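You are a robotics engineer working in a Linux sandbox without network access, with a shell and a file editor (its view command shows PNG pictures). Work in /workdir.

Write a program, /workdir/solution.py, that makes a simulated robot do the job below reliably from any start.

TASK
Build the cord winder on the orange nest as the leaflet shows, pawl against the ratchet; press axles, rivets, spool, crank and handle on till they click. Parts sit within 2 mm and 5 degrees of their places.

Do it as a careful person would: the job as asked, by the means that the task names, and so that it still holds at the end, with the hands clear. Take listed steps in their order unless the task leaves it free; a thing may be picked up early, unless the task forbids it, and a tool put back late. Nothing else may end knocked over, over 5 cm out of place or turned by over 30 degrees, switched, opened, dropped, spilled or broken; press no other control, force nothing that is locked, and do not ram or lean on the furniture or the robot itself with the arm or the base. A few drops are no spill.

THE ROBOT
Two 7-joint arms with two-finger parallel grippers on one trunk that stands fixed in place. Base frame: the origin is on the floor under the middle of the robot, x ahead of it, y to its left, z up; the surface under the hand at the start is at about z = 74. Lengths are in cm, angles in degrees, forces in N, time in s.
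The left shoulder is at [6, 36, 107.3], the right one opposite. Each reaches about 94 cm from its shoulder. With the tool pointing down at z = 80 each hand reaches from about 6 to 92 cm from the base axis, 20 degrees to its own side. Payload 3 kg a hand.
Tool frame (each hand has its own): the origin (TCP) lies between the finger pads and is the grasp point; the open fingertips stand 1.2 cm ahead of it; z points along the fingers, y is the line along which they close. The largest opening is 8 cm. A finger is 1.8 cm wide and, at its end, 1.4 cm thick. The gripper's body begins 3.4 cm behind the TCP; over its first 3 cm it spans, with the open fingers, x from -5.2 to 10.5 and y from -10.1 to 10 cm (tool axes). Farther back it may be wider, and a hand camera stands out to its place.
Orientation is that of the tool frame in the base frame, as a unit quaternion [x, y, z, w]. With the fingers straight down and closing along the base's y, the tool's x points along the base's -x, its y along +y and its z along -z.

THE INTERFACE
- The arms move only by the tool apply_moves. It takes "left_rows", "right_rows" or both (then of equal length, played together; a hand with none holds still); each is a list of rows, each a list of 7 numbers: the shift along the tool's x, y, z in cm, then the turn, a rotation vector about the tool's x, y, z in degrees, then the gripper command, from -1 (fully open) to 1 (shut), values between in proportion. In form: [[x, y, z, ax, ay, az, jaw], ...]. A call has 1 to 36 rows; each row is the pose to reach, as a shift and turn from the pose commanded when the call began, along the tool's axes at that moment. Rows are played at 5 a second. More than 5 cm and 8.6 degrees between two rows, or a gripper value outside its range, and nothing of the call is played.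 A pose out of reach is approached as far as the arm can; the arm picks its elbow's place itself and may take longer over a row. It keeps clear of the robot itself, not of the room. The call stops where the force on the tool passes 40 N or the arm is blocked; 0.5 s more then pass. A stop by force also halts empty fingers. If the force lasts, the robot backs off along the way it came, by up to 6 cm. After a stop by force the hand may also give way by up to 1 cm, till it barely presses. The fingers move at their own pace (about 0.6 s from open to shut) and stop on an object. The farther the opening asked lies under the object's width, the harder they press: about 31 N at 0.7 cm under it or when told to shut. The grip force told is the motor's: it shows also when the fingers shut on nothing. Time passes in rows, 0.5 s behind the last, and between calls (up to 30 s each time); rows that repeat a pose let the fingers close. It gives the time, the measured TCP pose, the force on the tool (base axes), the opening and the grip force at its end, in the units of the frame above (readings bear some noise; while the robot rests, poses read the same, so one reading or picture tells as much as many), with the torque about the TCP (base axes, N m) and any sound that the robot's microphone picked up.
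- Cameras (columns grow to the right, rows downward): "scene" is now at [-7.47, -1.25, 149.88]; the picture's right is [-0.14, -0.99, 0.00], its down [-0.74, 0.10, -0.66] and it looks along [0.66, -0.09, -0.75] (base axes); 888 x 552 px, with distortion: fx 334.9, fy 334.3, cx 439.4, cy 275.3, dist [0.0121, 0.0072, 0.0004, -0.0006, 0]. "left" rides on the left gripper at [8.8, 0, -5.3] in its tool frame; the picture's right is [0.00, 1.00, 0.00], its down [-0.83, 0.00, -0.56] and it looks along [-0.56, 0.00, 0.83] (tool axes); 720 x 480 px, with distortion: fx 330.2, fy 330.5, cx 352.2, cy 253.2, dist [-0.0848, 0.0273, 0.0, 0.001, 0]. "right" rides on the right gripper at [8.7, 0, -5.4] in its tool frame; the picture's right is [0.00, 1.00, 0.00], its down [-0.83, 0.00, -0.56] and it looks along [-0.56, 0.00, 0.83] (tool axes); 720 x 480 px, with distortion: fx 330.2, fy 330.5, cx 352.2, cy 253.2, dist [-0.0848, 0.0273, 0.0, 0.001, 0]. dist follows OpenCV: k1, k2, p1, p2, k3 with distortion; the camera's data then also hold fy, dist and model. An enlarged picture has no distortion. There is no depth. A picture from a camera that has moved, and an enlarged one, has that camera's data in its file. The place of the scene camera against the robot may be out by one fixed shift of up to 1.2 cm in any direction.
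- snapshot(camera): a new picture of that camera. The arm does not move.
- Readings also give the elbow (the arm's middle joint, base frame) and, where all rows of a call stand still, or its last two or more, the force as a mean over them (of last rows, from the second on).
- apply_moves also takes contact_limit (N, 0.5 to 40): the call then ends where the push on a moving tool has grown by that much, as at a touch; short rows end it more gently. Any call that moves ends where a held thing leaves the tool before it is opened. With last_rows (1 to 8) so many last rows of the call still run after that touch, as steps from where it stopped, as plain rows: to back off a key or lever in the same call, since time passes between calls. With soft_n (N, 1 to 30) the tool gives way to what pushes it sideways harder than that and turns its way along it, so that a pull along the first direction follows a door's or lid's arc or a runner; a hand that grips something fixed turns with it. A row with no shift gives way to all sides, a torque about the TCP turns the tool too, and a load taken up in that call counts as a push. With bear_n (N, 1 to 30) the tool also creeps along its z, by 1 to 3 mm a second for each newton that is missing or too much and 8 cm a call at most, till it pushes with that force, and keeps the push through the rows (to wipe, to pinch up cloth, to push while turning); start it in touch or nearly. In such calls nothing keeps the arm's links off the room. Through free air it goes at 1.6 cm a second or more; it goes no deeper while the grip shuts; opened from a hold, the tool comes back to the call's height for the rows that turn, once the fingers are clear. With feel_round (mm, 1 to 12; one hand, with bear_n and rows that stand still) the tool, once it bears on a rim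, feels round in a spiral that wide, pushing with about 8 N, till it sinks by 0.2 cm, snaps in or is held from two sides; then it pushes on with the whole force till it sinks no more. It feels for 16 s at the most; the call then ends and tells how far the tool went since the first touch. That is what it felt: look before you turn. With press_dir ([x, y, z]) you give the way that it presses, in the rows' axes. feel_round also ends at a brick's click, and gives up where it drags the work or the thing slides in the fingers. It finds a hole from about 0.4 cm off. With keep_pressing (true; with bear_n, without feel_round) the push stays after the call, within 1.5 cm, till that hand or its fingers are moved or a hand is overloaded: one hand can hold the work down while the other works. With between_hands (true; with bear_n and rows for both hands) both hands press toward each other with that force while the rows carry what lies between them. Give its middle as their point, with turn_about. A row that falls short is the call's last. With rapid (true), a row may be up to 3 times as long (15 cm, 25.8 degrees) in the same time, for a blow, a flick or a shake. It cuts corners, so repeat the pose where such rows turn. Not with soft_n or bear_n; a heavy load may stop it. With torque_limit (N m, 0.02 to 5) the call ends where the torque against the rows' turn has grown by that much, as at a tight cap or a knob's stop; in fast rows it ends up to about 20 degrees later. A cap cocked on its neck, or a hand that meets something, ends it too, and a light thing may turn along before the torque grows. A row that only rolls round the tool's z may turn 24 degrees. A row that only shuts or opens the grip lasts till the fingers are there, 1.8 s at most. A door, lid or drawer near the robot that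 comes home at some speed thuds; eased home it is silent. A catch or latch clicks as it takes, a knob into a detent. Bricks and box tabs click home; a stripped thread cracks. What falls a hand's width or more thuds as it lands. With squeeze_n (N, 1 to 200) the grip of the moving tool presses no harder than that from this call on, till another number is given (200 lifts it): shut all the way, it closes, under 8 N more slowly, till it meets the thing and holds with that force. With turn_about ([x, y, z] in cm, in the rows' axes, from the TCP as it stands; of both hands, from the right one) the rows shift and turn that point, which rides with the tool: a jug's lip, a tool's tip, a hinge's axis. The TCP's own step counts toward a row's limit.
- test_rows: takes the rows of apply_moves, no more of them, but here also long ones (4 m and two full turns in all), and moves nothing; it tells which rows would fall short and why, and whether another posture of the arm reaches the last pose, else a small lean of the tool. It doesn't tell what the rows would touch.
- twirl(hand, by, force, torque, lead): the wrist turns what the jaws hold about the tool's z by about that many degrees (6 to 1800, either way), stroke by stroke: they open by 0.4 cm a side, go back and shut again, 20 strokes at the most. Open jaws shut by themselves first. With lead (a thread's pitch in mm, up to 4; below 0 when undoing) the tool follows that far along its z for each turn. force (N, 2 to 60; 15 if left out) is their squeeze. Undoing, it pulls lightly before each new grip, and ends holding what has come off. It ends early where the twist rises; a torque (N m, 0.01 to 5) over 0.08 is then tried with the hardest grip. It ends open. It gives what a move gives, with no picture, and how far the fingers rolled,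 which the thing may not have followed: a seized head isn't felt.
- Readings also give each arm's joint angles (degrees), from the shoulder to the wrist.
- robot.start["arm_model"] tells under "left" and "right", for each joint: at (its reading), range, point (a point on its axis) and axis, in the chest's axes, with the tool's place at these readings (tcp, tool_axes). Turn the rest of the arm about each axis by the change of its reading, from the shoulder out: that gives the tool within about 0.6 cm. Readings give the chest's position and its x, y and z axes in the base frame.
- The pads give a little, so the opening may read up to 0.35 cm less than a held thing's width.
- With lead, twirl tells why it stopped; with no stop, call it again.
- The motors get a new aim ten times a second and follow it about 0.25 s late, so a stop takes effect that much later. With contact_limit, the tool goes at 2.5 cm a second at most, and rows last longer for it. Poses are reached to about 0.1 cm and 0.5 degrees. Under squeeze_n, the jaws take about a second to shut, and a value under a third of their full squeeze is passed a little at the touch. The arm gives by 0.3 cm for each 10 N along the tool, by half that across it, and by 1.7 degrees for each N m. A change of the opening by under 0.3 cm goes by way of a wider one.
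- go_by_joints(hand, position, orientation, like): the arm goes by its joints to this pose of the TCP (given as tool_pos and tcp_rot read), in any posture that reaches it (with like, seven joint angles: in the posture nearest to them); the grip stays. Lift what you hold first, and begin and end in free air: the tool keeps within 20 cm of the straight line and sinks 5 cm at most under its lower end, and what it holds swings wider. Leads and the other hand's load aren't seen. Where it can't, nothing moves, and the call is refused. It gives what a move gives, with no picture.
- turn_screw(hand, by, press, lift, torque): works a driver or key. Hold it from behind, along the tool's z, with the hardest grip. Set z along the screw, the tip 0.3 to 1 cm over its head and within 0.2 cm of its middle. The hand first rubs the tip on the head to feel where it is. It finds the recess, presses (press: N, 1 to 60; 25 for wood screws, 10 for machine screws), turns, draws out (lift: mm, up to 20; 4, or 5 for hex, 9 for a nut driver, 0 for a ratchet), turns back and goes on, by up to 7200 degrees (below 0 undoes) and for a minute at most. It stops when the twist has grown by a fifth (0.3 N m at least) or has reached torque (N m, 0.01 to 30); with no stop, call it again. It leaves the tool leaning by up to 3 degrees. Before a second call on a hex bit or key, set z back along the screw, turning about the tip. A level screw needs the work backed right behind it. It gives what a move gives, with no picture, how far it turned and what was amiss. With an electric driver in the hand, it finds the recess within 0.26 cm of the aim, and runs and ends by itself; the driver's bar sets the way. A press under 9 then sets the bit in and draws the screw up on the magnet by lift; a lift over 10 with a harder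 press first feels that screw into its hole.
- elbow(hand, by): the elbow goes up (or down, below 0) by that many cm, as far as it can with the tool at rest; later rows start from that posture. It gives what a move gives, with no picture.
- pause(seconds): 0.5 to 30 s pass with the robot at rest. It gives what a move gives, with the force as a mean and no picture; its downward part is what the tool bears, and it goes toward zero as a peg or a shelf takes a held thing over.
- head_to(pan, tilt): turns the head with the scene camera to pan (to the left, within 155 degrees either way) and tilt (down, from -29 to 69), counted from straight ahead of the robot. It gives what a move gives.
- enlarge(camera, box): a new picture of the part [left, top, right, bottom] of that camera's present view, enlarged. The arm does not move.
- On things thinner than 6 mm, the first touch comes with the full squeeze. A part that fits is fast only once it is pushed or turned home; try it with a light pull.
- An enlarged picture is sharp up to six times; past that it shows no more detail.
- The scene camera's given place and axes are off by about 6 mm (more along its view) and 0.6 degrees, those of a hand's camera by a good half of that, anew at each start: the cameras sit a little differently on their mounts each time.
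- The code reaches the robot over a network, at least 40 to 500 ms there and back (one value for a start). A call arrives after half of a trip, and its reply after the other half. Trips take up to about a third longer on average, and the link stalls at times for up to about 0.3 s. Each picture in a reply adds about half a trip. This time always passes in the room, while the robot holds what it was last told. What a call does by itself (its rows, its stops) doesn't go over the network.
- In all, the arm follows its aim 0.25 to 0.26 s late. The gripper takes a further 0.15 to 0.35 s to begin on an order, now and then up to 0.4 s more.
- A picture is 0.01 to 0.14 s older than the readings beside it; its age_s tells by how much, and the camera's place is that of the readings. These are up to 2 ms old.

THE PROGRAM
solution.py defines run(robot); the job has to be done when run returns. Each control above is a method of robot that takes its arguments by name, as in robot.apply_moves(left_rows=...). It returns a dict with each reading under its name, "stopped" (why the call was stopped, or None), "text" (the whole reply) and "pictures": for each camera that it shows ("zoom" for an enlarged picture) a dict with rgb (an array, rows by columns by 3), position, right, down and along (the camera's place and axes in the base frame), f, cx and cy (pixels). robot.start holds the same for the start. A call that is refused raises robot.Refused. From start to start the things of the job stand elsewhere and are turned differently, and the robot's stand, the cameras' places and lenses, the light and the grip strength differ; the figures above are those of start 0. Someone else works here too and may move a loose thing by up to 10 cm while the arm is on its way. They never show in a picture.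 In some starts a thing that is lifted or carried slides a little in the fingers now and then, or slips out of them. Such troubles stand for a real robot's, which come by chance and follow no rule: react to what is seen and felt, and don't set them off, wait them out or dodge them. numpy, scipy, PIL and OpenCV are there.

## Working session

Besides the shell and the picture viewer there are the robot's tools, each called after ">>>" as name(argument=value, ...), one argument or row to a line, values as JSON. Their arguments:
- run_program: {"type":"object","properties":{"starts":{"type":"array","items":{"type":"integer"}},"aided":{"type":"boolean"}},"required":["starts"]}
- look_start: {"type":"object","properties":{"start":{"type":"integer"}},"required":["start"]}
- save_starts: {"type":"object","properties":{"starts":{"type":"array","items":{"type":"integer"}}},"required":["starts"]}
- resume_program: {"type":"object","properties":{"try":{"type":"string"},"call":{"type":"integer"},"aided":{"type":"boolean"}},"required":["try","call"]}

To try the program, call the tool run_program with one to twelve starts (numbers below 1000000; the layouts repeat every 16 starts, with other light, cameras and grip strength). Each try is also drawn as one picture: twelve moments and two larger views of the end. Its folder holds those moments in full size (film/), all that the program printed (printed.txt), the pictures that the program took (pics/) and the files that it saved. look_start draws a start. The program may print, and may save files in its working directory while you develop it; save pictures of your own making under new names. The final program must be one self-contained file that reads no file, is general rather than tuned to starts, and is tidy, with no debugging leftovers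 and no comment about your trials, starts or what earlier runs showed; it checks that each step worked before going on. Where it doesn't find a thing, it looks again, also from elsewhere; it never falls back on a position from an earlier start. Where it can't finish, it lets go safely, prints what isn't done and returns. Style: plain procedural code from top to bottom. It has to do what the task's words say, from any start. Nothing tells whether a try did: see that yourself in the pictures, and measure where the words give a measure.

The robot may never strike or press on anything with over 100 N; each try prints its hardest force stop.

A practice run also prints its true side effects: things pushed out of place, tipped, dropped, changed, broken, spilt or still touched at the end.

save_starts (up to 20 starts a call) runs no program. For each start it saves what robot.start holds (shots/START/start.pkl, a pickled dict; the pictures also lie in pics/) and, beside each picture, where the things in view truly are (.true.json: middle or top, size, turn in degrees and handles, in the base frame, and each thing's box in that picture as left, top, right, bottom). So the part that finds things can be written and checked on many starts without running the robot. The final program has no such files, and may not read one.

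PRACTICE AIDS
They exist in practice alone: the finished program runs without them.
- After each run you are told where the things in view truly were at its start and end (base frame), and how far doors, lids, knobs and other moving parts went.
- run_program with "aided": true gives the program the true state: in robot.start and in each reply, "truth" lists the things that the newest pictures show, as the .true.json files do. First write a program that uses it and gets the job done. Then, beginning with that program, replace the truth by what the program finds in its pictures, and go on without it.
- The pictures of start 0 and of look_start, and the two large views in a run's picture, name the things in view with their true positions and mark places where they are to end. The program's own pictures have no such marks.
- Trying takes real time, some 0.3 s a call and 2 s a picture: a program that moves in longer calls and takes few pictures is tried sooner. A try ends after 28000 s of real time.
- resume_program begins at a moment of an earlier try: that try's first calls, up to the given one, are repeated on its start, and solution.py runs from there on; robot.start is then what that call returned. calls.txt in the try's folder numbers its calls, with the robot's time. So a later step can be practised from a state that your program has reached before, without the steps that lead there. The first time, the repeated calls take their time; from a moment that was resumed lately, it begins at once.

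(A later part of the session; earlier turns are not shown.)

```bash
cd /workdir && cat src/50_grips.py src/35_fit.py
```

```text
# ---------------------------------------------------------------- ways to hold a part

# Where the pads can bear on each part: the place of an upright line, the width there, the line's ends, the yaws.
ANY = range(0, 360, 15)
SECTIONS = {
    "case": [((x, 0), 5.8, 0, 0.95, (0, 180)) for x in (-3, 0, 3)] + [(at, 1.0, 1.2, 3.3, ANY) for at in POSTS],
    "cover": [((x, 0), 5.8, 0, 2.7, (0, 180)) for x in (-6, -3, 0, 3, 6)],
    "axle": [((0, 0), 0.6, 0.9, 3.25, ANY), ((0, 0), 1.1, 0.7, 0.85, ANY)],
    "rivet": [((0, 0), 1.28, 1.0, 1.75, ANY), ((0, 0), 0.44, 0.1, 1.0, ANY)],
    "blue": [((0, 0), 1.4, 0.6, 3.6, ANY), ((0, 0), 4.76, 0.15, 0.45, ANY)],
    "yellow": [((0, 0), 1.4, 1.3, 3.6, ANY), ((0, 0), 3.56, 0.15, 0.45, ANY)],
    "green": [((0, 0), 4.18, 0.75, 1.25, ANY), ((0, 0), 2.08, 0.05, 0.7, ANY)],
    "pawl": [((0, 0), 1.3, 0, 1.3, ANY)],
    "spacer": [((0, 0), 1.2, 0, 0.8, ANY)],
    "crank": [((0, 0), 2.16, 0, 1.6, ANY), ((0, -1.25), 4.66, 1.1, 1.6, (0, 180)), (CRANK_PIN, 0.56, 1.9, 2.6, ANY)],
    "spool": [((0, 0), 4.4, 0, 2.5, ANY)],
    "handle": [((0, 0), 1.8, 0, 2.2, ANY)],
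}
TURN_STEP = {"blue": PITCH["blue"], "green": PITCH["green"], "yellow": 180, "case": 360, "cover": 360, "pawl": 360, "crank": 360}
TOPPLES_AT = {"axle": 0, "rivet": 0, "spacer": 40, "crank": 30, "pawl": 20, "handle": 20, "case": 20, "cover": 20}


def spins(angles):
    return np.array([spin(angle) for angle in angles])


def inside_pad(x, z):
    """How far points lie within the outline of a pad."""
    return 0.45 - np.hypot(np.maximum(abs(x) - 0.45, 0), np.maximum(abs(z - 0.15) - 0.6, 0))


def grips_of(kind):
    """The ways to hold a part; "G" holds poses of the tool in the frame of the part, one for each yaw."""
    grips = []
    for at, width, low, high, yaws in SECTIONS[kind]:
        axis, round_it = np.outer(np.linspace(low, high, 20), UP), shift(*at, 0) @ spins(yaws)
        main = np.hypot(*at) < 1 or kind in ("case", "cover") and width > 5
        for lean in range(-180, 180, 15) if SIZE[kind] < 5 else range(-45, 46, 15):
            for depth in (0.75,) if lean % 180 == 0 else (0.3, 0.75, 0.95):
                for height in np.arange(low - 0.9, high + 0.9, 0.1 if lean % 90 == 0 else 0.2):
                    G = tool_frame([0, 0, height], 0, lean) @ shift(0, 0, -depth)
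                    x, _, z = apply(inverse(G), axis).T
                    length = np.clip(inside_pad(x, z) / 0.4, 0, 1).mean() * (high - low)
                    if length > min(0.25, 0.8 * (high - low)):
                        cost = 0.5 / min(length, 1.4) + 0.1 * np.hypot(*at) + 0.05 * abs(z.mean() - 0.3) + 0.2 * abs(x.mean())
                        grips.append({"G": round_it @ G, "width": width, "cost": min(cost, 1.8 + cost / 9),
                                      "firm": main and length > 0.3})
    if kind == "cover":
        grips += [dict(grip, G=grip["G"] @ turn([roll, 0, 0]), width=6.2, cost=grip["cost"] + abs(roll) / 8, firm=False, askew=True)
                  for grip in grips[::2] for roll in (-14, -8, 8, 14) if grip["G"][0, 2, 3] < 2.9]
    return grips


def fits_hand(kind, grip):
    """For each yaw of a grip, whether only the pads touch the part."""
    if "fits" not in grip:
        frames = np.linalg.inv(grip["G"][:1] if kind in ROUND else grip["G"])
        x, y, z = apply(frames, SKIN[kind][::1 + len(SKIN[kind]) // 2500]).transpose(2, 0, 1)
        beyond = abs(y) - grip["width"] / 2
        pads = (inside_pad(x, np.maximum(z, 0)) > -0.13) & (beyond > 0.04 + 0.26 * (z < -1)) & (beyond < 3)
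        grip["fits"] = np.broadcast_to(~pads.any(1) & (z.min(1) > -3.1), len(grip["G"]))
    return grip["fits"]


def lean_cost(T):
    """The cost of tool poses for leaning; no hand comes in flatter than 50 degrees."""
    return np.where(T[..., 2, 2] < -0.64, (np.degrees(np.arccos(np.clip(-T[..., 2, 2], -1, 1))) / 40) ** 2, np.inf)


def arm_cost(hand, T):
    """The cost of tool poses for a long reach and for a wrist wound far round."""
    spare, roll = np.minimum(reach_left(hand, T), reach_left(hand, shift(0, 0, 5) @ T)), abs(bearings(hand, T)[1] + 45)
    possible = (spare > 0.8) & (roll < 152) & ((T[..., 1, 3] - W["nest"][1, 3]) * SIDE[hand] > -20)
    return np.where(possible, 0.8 / np.maximum(spare, 0.1) + 0.3 * (roll / 150) ** 4, np.inf)


def room_cost(T, openings, room):
    """The cost of a stack of tool poses for leaving the gripper little room."""
    cost = np.full(len(T), np.inf)
    own = np.vstack([side for opening in openings for side in fingers(FINGER_SKIN, opening)])
    left = np.flatnonzero(headroom(apply(T, BODY_SKIN), room[0.8]) > 0.4)
    left = left[headroom(apply(T[left] @ shift(0, 0, -1.5), own), room[0.1]) > 0.1]
    points = apply(T[left], own)
    for margin, price in ((0.1, 1.5), (0.2, 0.6), (0.4, 0.15), (0.8, 0)):
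        over = headroom(points, room[margin])
        cost[left] = np.where(over > 0.08, np.minimum(cost[left], price + np.maximum(0.2 - over, 0) * 3), cost[left])
    return cost


def pick_costs(part, grip, room):
    """For each hand the cost of taking a part up at each yaw of a grip, and the openings on the way in."""
    T = part["pose"] @ grip["G"]
    arms = {hand: arm_cost(hand, T) + lean_cost(T) for hand in SIDE}
    cost, openings = np.full(len(T), np.inf), np.full(len(T), min(grip["width"] + 1.4, 8))
    left = np.flatnonzero((np.minimum(*arms.values()) < np.inf) & (abs(T[:, 2, 1]) < 0.6))
    if len(left):
        cost[left] = room_cost(T[left], (grip["width"], openings[0]), room)
        left = left[cost[left] > 0.4]
        narrow = room_cost(T[left], (grip["width"], grip["width"] + 0.6), room) + 0.4
        openings[left[narrow < cost[left]]] = grip["width"] + 0.6
        cost[left] = np.minimum(cost[left], narrow)
    if cost.min() < np.inf and "askew" not in grip:
        cost[~fits_hand(part["kind"], grip)] = np.inf
    return {hand: grip["cost"] + cost + arms[hand] for hand in SIDE}, openings


def seat_costs(T, width, room):
    """For each hand the cost of a stack of tool poses in which a part is to be seated."""
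    cost = room_cost(T, (width, width + 0.7), room) + 1.5 * lean_cost(T)
    return {hand: cost + arm_cost(hand, T) for hand in SIDE}


def best_over_turns(kind, costs):
    """The costs for the yaws of a grip, where the part may be turned on its seat."""
    if kind == "yellow":
        return np.minimum(costs, np.roll(costs, len(costs) // 2))
    return np.full(len(costs), costs.min()) if kind in ROUND else costs


def promising(part, further):
    """The grips of a part with the least that each can cost, the cheapest first."""
    ranked = [(grip["cost"] + lean_cost(part["pose"] @ grip["G"]).min() + further(grip), grip) for grip in grips_of(part["kind"])]
    return sorted([entry for entry in ranked if entry[0] < np.inf], key=lambda entry: entry[0])


def plan_direct(part, seat, room):
    """The best way to take a part straight to its seat, or None."""
    best = {"cost": 4.5}
    for least, grip in promising(part, lambda grip: 1.5 * lean_cost(grip["G"][0]) if grip["firm"] else np.inf):
        if least >= best["cost"]:
            break
        picks, openings = pick_costs(part, grip, room)
        if min(costs.min() for costs in picks.values()) < best["cost"]:
            for hand, costs in seat_costs(seat @ grip["G"], grip["width"], room).items():
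                costs = picks[hand] + best_over_turns(part["kind"], costs)
                k = costs.argmin()
                if costs[k] < best["cost"] and posture(hand, part["pose"] @ grip["G"][k]) is not None:
                    best = dict(grip, cost=costs[k], hand=hand, G=grip["G"][k], opening=openings[k])
    return best if "hand" in best else None


def free_spot(size, room):
    """The middle of a bare stretch of table that both hands reach."""
    bare = np.uint8(room[0.1][::3, ::3] < W["table"] + 0.05)
    space = cv2.distanceTransform(bare, cv2.DIST_L2, 3) * 0.3
    x, y = 20 + 0.3 * np.arange(bare.shape[0])[:, None], 0.3 * np.arange(bare.shape[1]) - 75
    nest = W["nest"][:3, 3]
    worth = np.minimum(space - size, 4.5) - 0.08 * np.hypot(x - nest[0] + 13, y - nest[1] / 2) - 9 * (x - size < nest[0] - 26)
    row, column = np.unravel_index(worth.argmax(), worth.shape)
    return np.array([x[row, 0], y[column], W["table"]])


def release_pose(kind, G, width):
    """The cost and the tool pose over the table's origin for letting a part go so that it ends upright, if it can."""
    if kind == "spacer" and G[2, 2] > 0:
        G = turn([180, 0, 0]) @ G
    lean, best = angle_between(G[:3, 2], -UP), (np.inf, G)
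    own = np.vstack(fingers(FINGER_SKIN, width + 1))
    for tilt in np.arange(0, lean + 9, 10):
        pose = blend(np.eye(4), swing(G[:3, 2], -UP), tilt / max(lean, 10))
        lowest = apply(pose, np.vstack(SHAPE[kind]))[:, 2].min()
        floor = min(lowest, apply(pose @ G, own)[:, 2].min() - 0.12, apply(pose @ G, BODY_SKIN)[:, 2].min() - 0.5)
        upright = tilt <= TOPPLES_AT.get(kind, 10) and lowest - floor < (0.01 if kind in ("axle", "rivet") else 0.4)
        cost = lean_cost(pose @ G) + min(tilt, 45) / 40 + 4 * (lowest - floor) + 6 * (not upright)
        best = min(best, (cost, shift(-apply(pose, MIDDLE[kind]) * [1, 1, 0] - floor * UP) @ pose @ G), key=lambda entry: entry[0])
    return best


def release_costs(kind, G, width, room, spot):
    """The tool poses for letting a part go at a spot, and their costs for each hand."""
    cost, T = release_pose(kind, G, width)
    T = shift(spot) @ spins(ANY) @ T
    fits = headroom(apply(T @ inverse(G), SKIN[kind][::9]), room[0.4]) > -0.05
    cost = np.where(fits, cost + room_cost(T, (width + 1,), room), np.inf)
    return T, {hand: cost + arm_cost(hand, T) for hand in SIDE}


def plan_shifting(part, room, bound):
    """The best way to take a part up and to set it down in a free place, or None."""
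    kind, best = part["kind"], {"cost": bound}
    spot = free_spot(SIZE[kind], room)
    for least, grip in promising(part, lambda grip: 0):
        if least >= best["cost"]:
            break
        if least + release_pose(kind, grip["G"][0], grip["width"])[0] < best["cost"]:
            picks, openings = pick_costs(part, grip, room)
            for hand, costs in picks.items():
                k = costs.argmin()
                if costs[k] < best["cost"]:
                    cost = costs[k] + release_costs(kind, grip["G"][k], grip["width"], room, spot)[1][hand].min()
                    if cost < best["cost"] and posture(hand, part["pose"] @ grip["G"][k]) is not None:
                        best = dict(grip, cost=cost, hand=hand, G=grip["G"][k], opening=openings[k])
    return best if "hand" in best else None


# ---------------------------------------------------------------- from one hand to the other

def side_view_of_gripper():
    """A map of the distance from the gripper in the tool's x-z plane, in cells of 0.5 mm, and its outline."""
    solid = np.zeros((1200, 1200), np.uint8)
    for piece, margin in zip(FINGER + BODY, [0, 0, 0.1] + [0.2] * len(BODY)):
        grown = piece + margin * np.sign(piece - piece.mean(0))
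        cv2.fillConvexPoly(solid, cv2.convexHull(np.int32(np.round(grown[:, [0, 2]] * 20 + 600))), 1)
    edge = (cv2.findContours(solid, cv2.RETR_LIST, cv2.CHAIN_APPROX_NONE)[0][0][:, 0] - 600) / 20
    edge = np.vstack([edge[edge[:, 1] > -1][::3], edge[edge[:, 1] <= -1][::14]])
    return cv2.distanceTransform(1 - solid, cv2.DIST_L2, 5) / 20, np.insert(edge, 1, 0, axis=1)


def taking_grips(kind, seat, room):
    """For each hand, the grips in which it could use a part that it is given: costs, tool poses and widths."""
    rows = {hand: [] for hand in SIDE}
    for grip in grips_of(kind):
        if grip["firm"] and grip["G"][0, 2, 2] < -0.85 and grip["cost"] < 1.6 and fits_hand(kind, grip).any():
            standing = release_pose(kind, grip["G"][0], grip["width"])[0] + 2.5
            for hand, costs in seat_costs(seat @ grip["G"], grip["width"], room).items():
                costs = grip["cost"] + np.minimum(best_over_turns(kind, costs), standing)
                rows[hand] += [(cost, G, grip["width"]) for cost, G, fits in zip(costs, grip["G"], fits_hand(kind, grip)) if fits]
    return {hand: [np.array(column) for column in zip(*rows[hand])] for hand in SIDE}


def second_grip(G, takers, side_view):
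    """The cost, tool pose and width of the best grip that leaves room for a gripper at G, with parallel fingers."""
    (costs, poses, widths), (distance, edge) = takers, side_view
    left = np.flatnonzero(abs(poses[:, :3, 1] @ G[:3, 1]) > 0.988)
    gaps = np.full(len(left), np.inf)
    for own, other in ((0, 0), (0, 3), (3, 0)):
        points = apply(shift(0, 0, own) @ inverse(G) @ poses[left] @ shift(0, 0, -other), edge)
        index = np.clip(np.int32(points * 20 + 600.5), 0, 1199)
        gaps = np.minimum(gaps, distance[index[..., 2], index[..., 0]].min(1))
    costs = np.where(gaps > 0.2, costs[left] + 0.3 / np.clip(gaps, 0.1, 0.8), np.inf)
    return (costs.min(), poses[left[costs.argmin()]], widths[left[costs.argmin()]]) if len(left) else (np.inf, G, 0)


def plan_handover(part, seat, room):
    """The best way to take a part up so that the other hand can take it over, or None."""
    takers, side_view, best = taking_grips(part["kind"], seat, room), side_view_of_gripper(), {"cost": 10}
    floor = min(takers[hand][0].min() for hand in SIDE) + 0.37
    for least, grip in promising(part, lambda grip: floor):
        if least >= best["cost"]:
            break
        picks, openings = pick_costs(part, grip, room)
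        for hand, costs in picks.items():
            k = costs.argmin()
            if costs[k] + floor < best["cost"]:
                cost = costs[k] + second_grip(grip["G"][k], takers[OTHER[hand]], side_view)[0]
                if cost < best["cost"] and posture(hand, part["pose"] @ grip["G"][k]) is not None:
                    best = dict(grip, cost=cost, hand=hand, G=grip["G"][k], opening=openings[k], handover=True)
    return best if "hand" in best else None


def meeting_pose(hand, own, other, spot):
    """The pose of a part in which two hands can hold it in the given grips, each from its own side."""
    apart, best = swing(other[:3, 2] - own[:3, 2], [0, SIDE[hand], 0]), (np.inf, None)
    for angle in range(0, 360, 15):
        pose = turn([0, angle, 0]) @ apart
        tools = np.array([pose @ own, pose @ other])
        if tools[:, 2, 2].max() < 0.2 and tools[:, 0, 2].min() > -0.2:
            lowest = apply(tools, gripper_skin(4))[..., 2].min()
            pose = shift(max(spot[0], 48), np.clip(spot[1], -8, 8), spot[2] + max(8 - lowest, 12)) @ pose
            joints = [posture(name, pose @ G @ shift(0, 0, -back), 14) for name, G in ((hand, own), (OTHER[hand], other))
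                      for back in (0, 7)]
            if all(entry is not None for entry in joints):
                strain = sum(((entry[4] / 90) ** 2 + ((entry[6] + 45) / 120) ** 2) for entry in joints)
                best = min(best, (strain + pose[2, 3] / 5, pose), key=lambda entry: entry[0])
    if best[1] is None:
        raise Trouble("the hands cannot meet")
    return best[1]


# ---------------------------------------------------------------- fitting shapes to pictures

FLAT = np.eye(6)[[0, 1, 5]]
LEVEL = np.eye(6)[[0, 1, 2, 5]]


def behind_plates(view, points):
    """Which points a plate hides from a camera."""
    into_nest = inverse(W["nest"])
    points, eye = apply(into_nest, points), apply(into_nest, view["T"][:3, 3])
    crossing = (points + (eye - points) * points[:, 2:] / (points[:, 2:] - eye[2]))[:, :2]
    over = [((crossing > plate[0, :2] - 0.1) & (crossing < plate[-1, :2] + 0.1)).all(1)
            for plate in (NEST, *TRAYS, OTHER_KIT[0])]
    return (points[:, 2] < -0.15) & np.any(over, 0)


def outline(view, pieces, pose, count):
    """Points on the visible outline of a shape, with their pixels and outward normals, and the shape's mask."""
    into_camera = inverse(view["T"]) @ pose
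    mask, starts, ends = np.zeros(view["rgb"].shape[:2], np.uint8), [], []
    for piece in pieces:
        local = apply(into_camera, piece)
        pixels = local[:, :2] / local[:, 2:] * view["f"] + view["centre"]
        order = cv2.convexHull(np.float32(pixels), returnPoints=False)[:, 0]
        cv2.fillConvexPoly(mask, np.int32(np.round(pixels[order] * 16)), 1, shift=4)
        starts.append(local[order])
        ends.append(local[np.r_[order[1:], order[0]]])
    starts, ends = np.vstack(starts), np.vstack(ends)
    runs = ends[:, :2] / ends[:, 2:] - starts[:, :2] / starts[:, 2:]
    lengths = np.linalg.norm(runs, axis=1) + 1e-12
    along = np.interp((np.arange(count) + 0.5) / count * lengths.sum(), np.r_[0, np.cumsum(lengths)], np.arange(len(runs) + 1))
    edge = along.astype(int)
    local = starts[edge] + (ends - starts)[edge] * (along - edge)[:, None]
    normals = runs[edge, ::-1] * [1, -1] / lengths[edge, None]
    pixels = local[:, :2] / local[:, 2:] * view["f"] + view["centre"]
    points = apply(view["T"], local)
    keep_these = (sample(mask, pixels + 2 * normals) == 0) & in_picture(view, pixels, 2) & ~behind_plates(view, points)
    return points[keep_these], pixels[keep_these], normals[keep_these], mask


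def edge_offsets(view, pixels, normals, reach, sharp):
    """How far out from each outline point the picture shows the part's edge, in pixels, and how clearly."""
    span, width = int(np.ceil(reach / view["cell"])), max(2, int(round(min(reach, 0.22) / view["cell"])))
    lines = pixels[:, None] + normals[:, None] * (np.arange(-span - width, span + width) + 0.5)[:, None]
    sums = np.pad(np.cumsum(sample(view["like"], lines, cv2.BORDER_CONSTANT), 1), ((0, 0), (1, 0))) / width
    inner, outer = sums[:, width:-width] - sums[:, :-2 * width], sums[:, 2 * width:] - sums[:, width:-width]
    response = np.sqrt(np.clip(inner + 0.05, 0, 1) * np.clip(0.05 - outer, 0, 1)) - 0.05
    if sharp:
        colours = sample(view["smooth"], lines)
        steps = np.linalg.norm(np.diff(colours, axis=1), axis=2)[:, width - 1:2 * span + width] * view["grain"]
        free = sample(view["free"], lines[:, width - 1:2 * span + width], cv2.BORDER_CONSTANT) > 0.99
        response = (0.6 * np.maximum(response, 0) + 0.4 + 0.1 * (inner - outer)) * steps / (steps + 0.4) * free
    offsets = np.arange(-span, span + 1)
    response = np.maximum(response, 0) * np.exp(-0.5 * (offsets / span) ** 2)
    best = np.clip(response.argmax(1), 1, 2 * span - 1)
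    before, peak, after = (response[np.arange(len(best)), best + k] for k in (-1, 0, 1))
    return offsets[best] + np.clip((before - after) / (2 * (before - 2 * peak + after) - 1e-9), -1, 1), peak


def fit(kind, pose, views, reaches, freedom=np.eye(6), sharp=False, pieces=None):
    """Moves a pose till the shape's outline lies on the part's edges; freedom spans the shifts and turns allowed."""
    pieces = pieces or SHAPE[kind]
    for reach in reaches:
        pivot, slopes, gaps, weights = apply(pose, MIDDLE[kind]), [], [], []
        for view in views:
            points, pixels, normals, _ = outline(view, pieces, pose, 100 + 25 * int(SIZE[kind]) + 12 * len(pieces))
            if len(points):
                offsets, clear = edge_offsets(view, pixels, normals, reach, sharp)
                depth = (points - view["T"][:3, 3]) @ view["T"][:3, 2]
                outward = np.c_[normals, -(normals * (pixels - view["centre"])).sum(1) / view["f"]] @ view["T"][:3, :3].T
                slopes.append(np.c_[outward, np.cross(points - pivot, outward) / SIZE[kind]] @ freedom.T)
                gaps.append(offsets * depth / view["f"])
                weights.append(clear)
        if not slopes:
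            break
        slopes, gaps, weights = np.vstack(slopes), np.concatenate(gaps), np.concatenate(weights)
        step = np.zeros(len(freedom))
        for _ in range(3):
            trust = weights / (1 + ((gaps - slopes @ step) / (0.3 * reach)) ** 2)
            step = np.linalg.solve((slopes.T * trust) @ slopes + 0.3 * np.eye(len(step)), (slopes.T * trust) @ gaps)
        step = step @ freedom
        pose = shift(pivot + step[:3]) @ turn(np.degrees(step[3:] / SIZE[kind])) @ shift(-pivot) @ pose
    return pose


def agreement(kind, pose, views, pieces=None):
    """How well a shape at a pose covers what looks like the part, and nothing else (0 to 1)."""
    body = apply(pose, SKIN[kind][::1 + len(SKIN[kind]) // 300])
    hits = misses = 1e-9
    for view in views:
        mask = paint(np.zeros(view["like"].shape, np.uint8), view, pieces or SHAPE[kind], pose, 1)
        near = cv2.dilate(mask, np.ones((2 * int(0.7 / view["cell"]) + 1,) * 2, np.uint8)) > mask
        inside = view["like"][mask > 0]
        against = np.maximum(-inside, 0).sum() - len(inside) * behind_plates(view, body).mean()
        hits += np.maximum(inside, 0).sum() * view["cell"] ** 2
        misses += (max(against, 0) + np.maximum(view["like"][near], 0).sum() + 0.05 * len(inside)) * view["cell"] ** 2
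    return hits / (hits + misses)


def crispness(kind, pose, views):
    """How much of a shape's outline lies on sharp edges in the pictures (0 to 1)."""
    total, count = 0, 1e-9
    for view in views:
        _, pixels, normals, _ = outline(view, SHAPE[kind], pose, 200)
        if len(pixels):
            lines = pixels[:, None] + normals[:, None] * np.arange(-4.5, 5)[:, None] * max(1, 0.02 / view["cell"])
            steps = np.linalg.norm(np.diff(sample(view["smooth"], lines), axis=1), axis=2)
            steps = np.maximum(steps[:, 3:6].max(1) - 0.7 * np.minimum(steps[:, 0], steps[:, -1]), 0)
            free = sample(view["free"], lines, cv2.BORDER_CONSTANT).min(1) > 0.99
            total, count = total + (steps ** 2 / (steps ** 2 + 0.15 ** 2))[free].sum(), count + free.sum()
    return total / count


def merit(kind, pose, views):
    return (agreement(kind, pose, views) + crispness(kind, pose, views)) / 2 - 0.3 * max(implausibility(kind, pose) - 0.1, 0)


def patches(kind, point, views, cell, slack=1.2, but=None):
    """The surroundings of a point in some pictures, prepared for the fit of a part."""
    radius = SIZE[kind] + slack + 0.6
    out = [patch(view, point, radius, int(2 * radius / cell)) for view in views]
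    for view in out:
        maps = likeness(view, but)
        view["like"], view["free"] = maps[COLOUR[kind]], maps["free"]
        view["smooth"] = cv2.GaussianBlur(np.sqrt(np.float32(view["rgb"])), (0, 0), 0.8 * view["grain"])
    return out


def attitudes(kind):
    """The ways in which a part may lie, as turns."""
    spins = [0] if kind in ROUND else range(0, 360, 30)
    out = [spin(angle) for angle in spins]
    if kind in ("case", "cover"):
        return [spin(angle) for angle in range(0, 360, 10)]
    if kind != "spacer":
        out += [spin(angle) @ turn([180, 0, 0]) for angle in spins]
    if kind in ROUND:
        tilts = {"axle": (65, 95), "blue": (30, 65, 120), "yellow": (30, 70, 110), "green": (30, 65)}.get(kind, (35, 90))
        return out + [spin(angle) @ turn([tilt, 0, 0]) for tilt in tilts for angle in range(0, 360, 30 if tilt > 40 else 60)]
    arm = spin(-24 if kind == "pawl" else 180)
    return out + [spin(angle) @ turn(tip) @ arm for tip in ([0, 90, 0], [0, -90, 0], [-24, 0, 0]) for angle in spins]


def level_under(point):
    """The height of the table or the plate under a point."""
    x, y, _ = apply(inverse(W["nest"]), point)
    on_plate = any(p[0, 0] < x < p[-1, 0] and p[0, 1] < y < p[-1, 1] for p in (NEST, *TRAYS, OTHER_KIT[0]))
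    return W["table"] + PLATE * on_plate


def implausibility(kind, pose):
    """How far a pose sinks into the bench or floats over it, in cm."""
    points = apply(inverse(W["nest"]) @ pose, SKIN[kind])
    gaps = points[:, 2] + PLATE
    for piece in (NEST, *TRAYS, OTHER_KIT[0], *PINS):
        inset = np.array([0.1, 0.1, 0]) * (len(piece) > 8)
        outside = np.maximum(piece.min(0) + inset - points, points - piece.max(0) + inset)
        gaps = np.minimum(gaps, outside.max(1))
    return max(-gaps.min(), min(gaps.min(), 0.5))


def stood_up(kind, pose):
    """The nearest pose in which a part stands squarely on the bench, on its foot or on its head."""
    middle, sign = apply(pose, MIDDLE[kind]), 1 if tilt_of(pose) < 90 else -1
    pose = shift(middle) @ swing(pose[:3, 2], UP * sign) @ shift(-middle) @ pose
    return shift(0, 0, level_under(middle) - apply(pose, np.vstack(SHAPE[kind]))[:, 2].min()) @ pose


def search(kind, point, views, tries=3, guess=None):
    """The likely poses of a part whose middle is near a point: one that stands upright, and some others."""
    def best(poses, count):
        return sorted(poses, key=lambda pose: -merit(kind, pose, views))[:count]

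    poses = [shift(point) @ attitude @ shift(-MIDDLE[kind]) for attitude in attitudes(kind)]
    poses.sort(key=lambda pose: -agreement(kind, pose, views))
    standing = [stood_up(kind, pose) for pose in poses if tilt_of(pose) < 1][:2 * tries]
    standing = best([fit(kind, fit(kind, pose, views, (0.8, 0.5), FLAT), views, (0.3, 0.2), FLAT, True) for pose in standing], 1)
    if kind in ("case", "cover"):
        return standing
    poses = best([fit(kind, pose, views, (0.7, 0.4), LEVEL) for pose in poses[:3 * tries]], tries) + [guess] * (guess is not None)
    return standing + [fit(kind, fit(kind, pose, views, (0.5, 0.3)), views, (0.3, 0.2, 0.15), sharp=True) for pose in poses]


def likeliest(kind, poses, views):
    """The merit and the pose of the best of some poses, of which the first stands upright."""
    merits = [merit(kind, pose, views) + 0.05 * (k == 0) for k, pose in enumerate(poses)]
    log("merits", kind, [(round(tilt_of(pose)), round(float(m), 2)) for pose, m in zip(poses, merits)])  #DBG
    return max(merits), poses[np.argmax(merits)]
```

```bash
cd /workdir && cat src/37_inspect.py src/40_survey.py src/30_see.py
```

```text
# ---------------------------------------------------------------- close looks

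def sight_lines(point, radius, eye):
    """Points on the lines from round a point toward a camera."""
    across = unit(np.cross(eye - point, UP + 0.01)) * radius
    return np.array([point + across * side + unit(eye - point) * length
                     for side in (-1, 0, 1) for length in np.arange(radius + 0.3, 9, 0.3)])


def plan_views(hand, point, size, count, room, taken=()):
    """Tool poses from which a hand's camera sees a point well, from different sides."""
    offers, floor = [], W["table"] + 7
    for yaw in range(-165, 180, 15):
        for pitch, slant in ((0, 40), (-12, 48), (-24, 48), (12, 28)):
            for distance in (16 + size, 19 + size, 23 + size):
                T = viewpoint(point, distance, yaw, pitch, 34.2 - pitch - slant)
                points = apply(T, gripper_skin(8)[::3])
                if points[:, 2].min() > floor and headroom(points, room[1.5]) > 2:
                    eye = (T @ LENS)[:3, 3]
                    lines = sight_lines(point, 0.5 * min(size, 2), eye)
                    blocked = (room[0.1][cells(lines)] > lines[:, 2]).reshape(3, -1).any(1).mean()
                    if reach_left(hand, T) > 1.5:
                        offers.append((T, eye - point, 0.8 * blocked + abs(slant - 45) / 80 + distance / 40))
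                    break
    chosen, sides = [], [view["T"][:3, 3] - point for view in taken]
    while offers and len(chosen) < count:
        worth = [min([angle_between(side, other) for other in sides] + [65]) / 65 - cost for _, side, cost in offers]
        T, side, _ = offers.pop(int(np.argmax(worth)))
        if posture(hand, T) is not None:
            chosen.append(T)
            sides.append(side)
    chosen.sort(key=lambda T: posture(hand, T)[6])
    rolls = [abs(posture(hand, T)[6] - joints_of(hand)[6]) for T in chosen]
    return chosen[::-1] if chosen and rolls[-1] < rolls[0] else chosen


def nearer_hand(point):
    return min(SIDE, key=lambda hand: np.linalg.norm(point - W["shoulder"][hand]))


def close_views(point, size, count, but=None, hand=None):
    """Enlarged pictures of the surroundings of a point from different sides."""
    hand = hand or nearer_hand(point)
    park(OTHER[hand], go)
    room, views = relief(), []
    for T in plan_views(hand, point, size, count, relief(but)):
        go(hand, T, room)
        set_jaws(hand, 8.0)
        wait()
        views.append(shoot(hand, point, size + 1.8))
    if len(views) < min(count, 2):
        raise Trouble("a place cannot be seen from near")
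    return views


def rings_seen(views, pose, rings, upward=1):
    """How clearly the pictures show round holes, given as (middle, radius), in a face of a part."""
    angles = np.arange(24) * np.pi / 12
    circle, steps = np.c_[np.cos(angles), np.sin(angles), 0 * angles], [0]
    for view in views:
        for middle, radius in rings:
            if angle_between(pose[:3, 2] * upward, view["T"][:3, 3] - apply(pose, middle)) < 62:
                inner, outer = (sample(view["smooth"], project(view, apply(pose, middle + circle * (radius + side))))
                                for side in (-0.12, 0.12))
                steps.append(np.linalg.norm(np.median(inner / (outer + 1e-3), 0) - 1))
    return np.sum(steps) / max(len(steps) - 1, 1)


def right_way_round(kind, pose, views):
    """Tells by its holes which way round a part lies whose outline is much the same both ways."""
    if kind in ("case", "cover"):
        rings = [((*at, 0.95), 0.3) for at in BOSSES] if kind == "case" else [((*at, 2.7), r) for at, r in HOLES[:4]]
        log("ends", kind, [round(rings_seen(views, pose @ spin(angle), rings), 3) for angle in (0, 180)])  #DBG
        return max((pose, pose @ spin(180)), key=lambda way: rings_seen(views, way, rings))
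    if kind not in BORE and kind != "spacer":
        return pose
    over = pose @ shift(0, 0, HEIGHT[kind]) @ turn([180, 0, 0])
    if kind == "spacer":
        return min((pose, over), key=tilt_of)
    bores = [rings_seen(views, way, [((0, 0, 0), BORE[kind])], -1) for way in (pose, over)]
    log("bores", kind, np.round(bores, 3), round(tilt_of(pose)))  #DBG
    if max(bores) > 0.15:
        return (pose, over)[np.argmax(bores)]
    return pose if 60 < tilt_of(pose) < 120 and max(bores) == 0 else min((pose, over), key=tilt_of)


def tooth_phase(kind, pose, views):
    """The pose of a gear, turned so that its teeth lie where the pictures show them."""
    shares = np.arange(6) / 6
    scores = [agreement(kind, pose @ spin(share * PITCH[kind]), views, TOOTHED[kind]) for share in shares]
    pose = pose @ spin(np.angle(np.exp(2j * np.pi * shares) @ scores) / (2 * np.pi) * PITCH[kind])
    if kind == "yellow":
        angles, wave = np.arange(280) * 2 * np.pi / 280, 0
        ring = apply(pose, np.c_[1.03 * np.cos(angles), 1.03 * np.sin(angles), np.full(280, 1.28)])
        for view in views:
            hidden = paint(np.zeros(view["like"].shape, np.uint8), view, [rod(0.75, 1.3, 3.7)], pose, 1)
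            shade = sample(view["smooth"], project(view, ring))[:, :2].sum(1)
            shade = shade - ndimage.uniform_filter1d(shade, 20, mode="wrap")
            wave += (np.clip(shade, -2, 2) * (sample(hidden, project(view, ring)) == 0)) @ np.exp(14j * (angles - np.pi / 2))
        pose = pose @ spin(max(np.arange(8) * PITCH[kind], key=lambda angle: np.real(wave * np.exp(-14j * np.radians(angle)))))
    return pose


def fine_patches(part, point, views):
    return patches(part["kind"], point, views, 0.012 + 0.003 * SIZE[part["kind"]], 0.2, part)


def measure(part, views):
    """The pose of a part that lies near its last known place, and how well the worst picture agrees with it."""
    kind = part["kind"]
    rough = patches(kind, middle_of(part), views, 0.03 + 0.004 * SIZE[kind], but=part)
    poses = search(kind, middle_of(part), rough, 4, part["pose"])
    fine = fine_patches(part, apply(likeliest(kind, poses, rough)[1], MIDDLE[kind]), views)
    poses += [stood_up(kind, pose) for pose in poses if tilt_of(pose) > 165][:1]
    poses = [fit(kind, pose, fine, (0.15, 0.1, 0.07, 0.05), LEVEL if abs(pose[2, 2]) > 0.999999 else np.eye(6), True)
             for pose in poses]
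    pose = right_way_round(kind, likeliest(kind, poses, fine)[1], fine)
    if kind in TOOTHED:
        pose = tooth_phase(kind, pose, fine)
    part["fine"] = fine  #DBG
    return pose, min(merit(kind, pose, [view]) for view in fine if abs(view["like"]).mean() > 0.2)


# ---------------------------------------------------------------- finding the parts

def lumps(views):
    """The points of each lump that all pictures agree to be like a part, largest first."""
    cell, heights = 0.2, np.arange(0.25, 4.3, 0.4)
    pros, cons = np.zeros((2, len(heights), 331, 501), np.float32)
    for view in views:
        if view["like"].max() > 0:
            for layer, height in enumerate(heights):
                frame = W["nest"] @ shift(0, -3, height - PLATE)
                corners = np.float32([[0, 0], [500, 0], [0, 330], [500, 330]])
                toward = apply(inverse(view["T"]) @ frame, np.c_[corners[:3] * cell - [50, 33], np.zeros(3)])
                camera = np.array([[view["f"], 0, view["centre"][0]], [0, view["f"], view["centre"][1]], [0, 0, 1]])
                warp = camera @ np.c_[(toward[1] - toward[0]) / 500, (toward[2] - toward[0]) / 330, toward[0]]
                like = view["like"] * np.float32(0.01) * (1 if height > PLATE else view["open"])
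                seen = cv2.warpPerspective(like, warp, (501, 331), flags=cv2.INTER_LINEAR | cv2.WARP_INVERSE_MAP)
                pros[layer] += np.maximum(seen, 0)
                cons[layer] += np.maximum(-seen, 0)
    labels, count = ndimage.label((pros > 1.5) & (pros > 4 * cons), np.ones((3, 3, 3)))
    found = []
    for index, box in enumerate(ndimage.find_objects(labels)):
        layers, rows, columns = (np.argwhere(labels[box] == index + 1) + [axis.start for axis in box]).T
        points = apply(W["nest"], np.c_[columns * cell - 50, rows * cell - 36, heights[layers] - PLATE])
        if len(points) >= 6:
            found.append(points)
    return sorted(found, key=len, reverse=True)


def best_views(views, point, count=4):
    """The pictures that show a point best, from different sides."""
    chosen = []
    usable = [view for view in views if in_picture(view, project(view, point), 8)
              and sample(view["free"], project(view, point[None]))[0] > 0.5]

    def worth(view):
        ray = point - view["T"][:3, 3]
        apart = min([angle_between(ray, point - other["T"][:3, 3]) for other in chosen] + [45])
        return apart / 45 - np.linalg.norm(ray) / 40 - 0.5 * (angle_between(ray, -UP) < 15)

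    while usable and len(chosen) < count:
        chosen.append(usable.pop(int(np.argmax([worth(view) for view in usable]))))
    return chosen


def lacking(kind):
    return [part for part in W["parts"] if part["kind"] == kind and part["pose"] is None]


def identify(views, kinds, colour):
    """Gives the lumps of one colour to those parts of some kinds that have no known place."""
    kinds = [kind for kind in kinds if lacking(kind)]
    if not kinds:
        return
    for view in views:
        maps = likeness(view)
        view.update(like=np.int8(100 * maps[colour]), free=np.uint8(maps["free"]), open=np.uint8(maps["open"]))
    wanted, places = [part for kind in kinds for part in lacking(kind)], []
    for points in lumps(views)[:sum(COUNT[kind] for kind in kinds) + 7]:
        point, volume = points.mean(0), len(points) * 0.016
        own, offers = best_views(views, point), {}
        for kind in kinds:
            least, most = VOLUME[kind]
            if least < volume < most and len(own) > 1:
                point[2] = level_under(point) + MIDDLE[kind][2] if kind in ("case", "cover") else points[:, 2].mean()
                near = patches(kind, point, own, 0.05 + 0.005 * SIZE[kind])
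                offers[kind] = likeliest(kind, search(kind, point, near), near)
                log("offer", kind, np.round(point, 1), round(volume, 1), round(offers[kind][0], 2), round(tilt_of(offers[kind][1])))  #DBG
        if offers:
            kind = max(offers, key=lambda name: offers[name][0])
            places.append((offers[kind][0], apply(offers[kind][1], MIDDLE[kind]), offers))
    places.sort(key=lambda place: -place[0])
    places = [offers for k, (_, middle, offers) in enumerate(places)
              if all(np.linalg.norm(middle - other) > 1 for _, other, _ in places[:k])]
    gains = np.array([[max(offers.get(part["kind"], [0])[0] - 0.4, 0) for offers in places] for part in wanted])
    for row, column in zip(*linear_sum_assignment(gains, maximize=True)):
        if gains[row, column] > 0:
            wanted[row]["score"], wanted[row]["pose"] = places[column][wanted[row]["kind"]]


def survey():
    """Pictures of the whole bench."""
    views = []
    for hand in SIDE:
        park(OTHER[hand])
        for ahead, aside, yaw, pitch in ((-20, 32, 0, 0), (-20, 10, 0, 0), (0, 10, 0, 0), (0, 32, 0, 0),
                                         (12, 32, 180, -12), (12, 10, 180, -12), (-6, 10, 180, -12), (-6, 32, 180, -12)):
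            T = tool_frame(W["nest"][:3, 3] + [ahead, aside * SIDE[hand], 22], -yaw * SIDE[hand], pitch)
            while not reachable(hand, T, 2) and T[0, 3] > 40:
                T[0, 3] -= 1
            views.append(look(hand, T))
    return views


def find_parts(views):
    for kinds, colour in ((["blue"], "blue"), (["green"], "green"), (["yellow", "spacer"], "yellow"),
                          (["handle"], "red"), (["case"], "plain"), (["spool"], "spool"), (["cover"], "clear"),
                          (["crank", "pawl", "rivet", "axle"], "plain")):
        identify(views, kinds, colour)


VOLUME = {"case": (30, 400), "cover": (60, 900), "blue": (5, 80), "green": (4, 60), "yellow": (5, 60), "spacer": (0.09, 5),
          "spool": (10, 120), "handle": (1, 20), "crank": (1.5, 40), "pawl": (0.2, 9), "rivet": (0.09, 6), "axle": (0.09, 6)}


# ---------------------------------------------------------------- telling parts from the bench

UNKNOWN, TABLE, TRAY, TRAY_SIDE, ORANGE = range(5)


def ramp(value, middle, width):
    return np.clip((value - middle) / width, -1, 1)


def paint(image, view, pieces, frame, value, grow=0):
    """Fills the outlines of convex pieces in an image."""
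    into_camera = inverse(view["T"]) @ frame
    for piece in pieces:
        local = apply(into_camera, piece)
        if local[:, 2].max() > 0.5:
            pixels = local[:, :2] / np.maximum(local[:, 2:], 0.5) * view["f"] + view["centre"]
            hull = cv2.convexHull(np.round(np.clip(pixels, -3e4, 3e4) * 16).astype(np.int32))
            cv2.fillConvexPoly(image, hull, value, shift=4)
            if grow:
                cv2.polylines(image, [hull], True, value, 2 * grow + 1, shift=4)
    return image


def patch(view, point, radius, size):
    """A picture turned toward a point and cut down to its surroundings."""
    T = view["T"].copy()
    T[:3, :3] = swing(T[:3, 2], point - T[:3, 3])[:3, :3] @ T[:3, :3]
    cell = 2 * radius / size
    out = dict(view, T=T, f=np.linalg.norm(point - T[:3, 3]) / cell, centre=np.full(2, (size - 1) / 2), cell=cell)
    pixels = project(view, T[:3, 3] + rays(out, np.stack(np.meshgrid(np.arange(size), np.arange(size)), -1)))
    out["grain"] = max(1.0, out["f"] / view["f"])
    rgb = view["rgb"] if out["f"] > 0.6 * view["f"] else cv2.GaussianBlur(view["rgb"], (0, 0), 0.4 * view["f"] / out["f"])
    out["rgb"], out["seen"] = sample(rgb, pixels), in_picture(view, pixels)
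    return out


def backdrop(view, but=None):
    """What each pixel would show without the loose parts, and which pixels are hidden by known things."""
    nest, shape = W["nest"], view["rgb"].shape[:2]
    grow = int(round(view.get("grain", 1) + 0.03 / view.get("cell", 0.1)))
    labels = np.zeros(shape, np.uint8)
    front = -27
    paint(labels, view, [block((x, x + 10.6), (y, y + (34 - front) / 6), [-PLATE])
                         for x in np.arange(-53, 50, 10.5) for y in np.linspace(front, 34, 7)[:-1]], nest, TABLE)
    paint(labels, view, W.get("leaflet", []) + [block((-70, -44), (22, 40), (-PLATE, 0))], nest, UNKNOWN, grow)
    plates = [(NEST, ORANGE, ORANGE)] + [(tray, TRAY_SIDE, TRAY) for tray in TRAYS]
    for plate, side, top in sorted(plates, key=lambda p: -np.linalg.norm(apply(nest, p[0].mean(0)) - view["T"][:3, 3])):
        paint(labels, view, [plate], nest, TRAY_SIDE if top == TRAY else UNKNOWN, grow)
        inset = plate - np.sign(plate - plate.mean(0)) * np.array([1, 1, 0]) * (0.12 + grow * view.get("cell", 0.1))
        paint(labels, view, [inset[inset[:, 2] == 0] if top == TRAY else inset], nest, top)
    paint(labels, view, PINS + MARKS, nest, UNKNOWN, grow)
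    hidden = np.uint8(~view["seen"]) if "seen" in view else np.zeros(shape, np.uint8)
    paint(hidden, view, OTHER_KIT + W.get("leaflet", []), nest, 1, grow)
    for (frame, opening), body in zip(view["hands"], ([], BODY)):
        paint(hidden, view, [side for piece in FINGER for side in fingers(piece, opening)] + body, frame, 1, grow + 2)
    for part in W["parts"]:
        if part is not but and part["pose"] is not None:
            paint(labels, view, TOOTHED.get(part["kind"], SHAPE[part["kind"]]), part["pose"], UNKNOWN, grow + 1)
    return labels, hidden > 0


def local_mean(values, weights, view, radius):
    """The weighted mean of the values within about that many cm of each pixel."""
    step = max(1, int(radius / view.get("cell", 0.1) / 4))
    small = [cv2.resize(np.float32(a), None, fx=1 / step, fy=1 / step, interpolation=cv2.INTER_AREA)
             for a in (values * weights, weights)]
    top, bottom = (cv2.GaussianBlur(a, (0, 0), 4) + 0.01 * a.mean() for a in small)
    return cv2.resize(top / (bottom + 1e-9), values.shape[::-1])


def likeness(view, but=None):
    """For each colour of part, how much each pixel speaks for it (1) or against it (-1)."""
    labels, hidden = backdrop(view, but)
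    red, green, blue = cv2.split(cv2.GaussianBlur(view["rgb"], (0, 0), 0.6) * np.float32(W["camera"][view["camera"]]["white"]))
    bright = np.maximum(np.maximum(red, green), blue)
    norm = bright + 10
    teal, warm, lemon = ((green + blue) / 2 - red) / norm, (red - green) / norm, (green - blue) / norm
    maps = {"blue": np.minimum(ramp(0.45 * np.minimum(warm, 0) - lemon, 0.13, 0.05), ramp(bright, 35, 15)),
            "green": np.minimum(ramp(lemon, 0.12, 0.06), ramp(-warm, 0.14, 0.06)),
            "yellow": np.minimum(ramp(lemon - 0.45 * np.maximum(warm, 0), 0.16, 0.08), ramp(warm, -0.1, 0.05)),
            "red": np.minimum(ramp(warm, 0.27, 0.1), ramp(0.2 * warm - lemon, 0.0, 0.04))}
    coloured = np.max(list(maps.values()), 0)
    bare = (labels == TABLE) & ~hidden & (coloured < 0) & (teal > 0.06)
    usual = local_mean(teal, bare, view, 2.5)
    usual = local_mean(teal, bare & (teal > 0.8 * usual), view, 2.0) + 1e-3
    grey = (labels == TRAY) & ~hidden & (coloured < 0)
    shade = local_mean(bright, grey, view, 2.5)
    shade = bright / (local_mean(bright, grey & (abs(bright - shade) < 0.25 * shade), view, 2.0) + 1)
    dark = ramp(-bright / (local_mean(bright, bare, view, 2.0) + 1), -0.4, 0.12)
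    plain = np.select([labels == TABLE, labels == TRAY, labels == ORANGE],
                      [np.maximum(ramp(-teal / usual, -0.55, 0.25), dark), np.maximum(ramp(-shade, -0.67, 0.2), ramp(shade, 1.3, 0.1)),
                       ramp(-warm, -0.16, 0.08)], np.minimum(ramp(-np.maximum(teal, warm), -0.2, 0.1), 0))
    ray = rays(view, np.stack(np.meshgrid(*map(np.arange, labels.shape[::-1])), -1))
    slant = np.hypot(ray[..., 0], ray[..., 1]) / abs(ray[..., 2])
    maps["plain"] = np.where((coloured > 0) | ((labels == TRAY) & (slant < 0.25) & (plain < 0)), 0, plain)
    maps["spool"] = np.maximum(maps["red"], np.where(labels == TRAY, np.maximum(ramp(shade, 1.15, 0.2), -0.2), maps["plain"]))
    maps["yellow"] = np.where(labels == ORANGE, np.maximum(maps["yellow"], ramp(lemon, 0.26, 0.08) * 0.5), maps["yellow"])
    wide = local_mean(teal, bare & (teal > 0.95 * local_mean(teal, bare, view, 6)), view, 5) + 1e-3
    maps["clear"] = np.where((labels == TABLE) & (coloured < 0) & (slant > 0.4), ramp(-teal / wide, -0.76, 0.15), 0)
    maps["free"], maps["open"] = 1, (labels != TRAY) & (labels != ORANGE)
    return {name: np.float32(np.where(hidden, 0, value)) for name, value in maps.items()}


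def set_white(views):
    """Takes the trays as grey for each hand's camera."""
    for hand in SIDE:
        greys = np.vstack([view["rgb"][(backdrop(view)[0] == TRAY) & (view["rgb"].max(-1) < 250)][::20]
                           for view in views if view["camera"] == hand])
        grey = np.median(greys / (greys.mean(1, keepdims=True) + 1), 0)
        W["camera"][hand]["white"] = grey.mean() / grey


def find_leaflet(views):
    """The leaflet as a sloping board, in the frame of the nest."""
    frame, votes, counts = W["nest"] @ shift(0, 25, -PLATE), 0, 0
    for view in views:
        rgb, seen, points = top_view(view, frame, (36, 8), 0.2)
        red, green, blue = cv2.split(rgb * np.float32(W["camera"][view["camera"]]["white"]))
        seen &= project(view, apply(frame, points))[..., 1] < 330
        votes, counts = votes + seen * ((green + blue) / 2 - red < 0.1 * (blue + 10)), counts + seen
    evidence = np.where(counts > 0, np.where(votes > 0.9 * counts, 1.0, -1.0), 0)
    x, y = points[0, :, 0], points[:, 0, 1]
    best = (-1e9,)
    for slope in np.arange(-0.2, 0.201, 0.01):
        for foot in np.arange(-5, 4, 0.1):
            behind = y[:, None] - foot - slope * x
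            columns = (evidence * ((behind > 0) & (behind < 2))).sum(0) - (evidence * ((behind < 0) & (behind > -1))).sum(0)
            sums = np.convolve(columns, np.ones(210), "valid")
            best = max(best, (sums.max(), slope, foot, x[sums.argmax()] + 21))
    _, slope, foot, middle = best
    board = shift(middle, 25 + foot + slope * middle, -PLATE) @ spin(np.degrees(np.arctan(slope)))
    W["board"] = W["nest"] @ board @ turn([-LEAFLET_LEAN, 0, 0])
    W["leaflet"] = [apply(board @ turn([-LEAFLET_LEAN, 0, 0]), block((x, x + 11), (-0.2, 1), (0, 9))) for x in (-22, -11, 0, 11)] \
        + [apply(board, block((x, x + 11), (-0.6, 12), [0])) for x in (-22, -11, 0, 11)]
```

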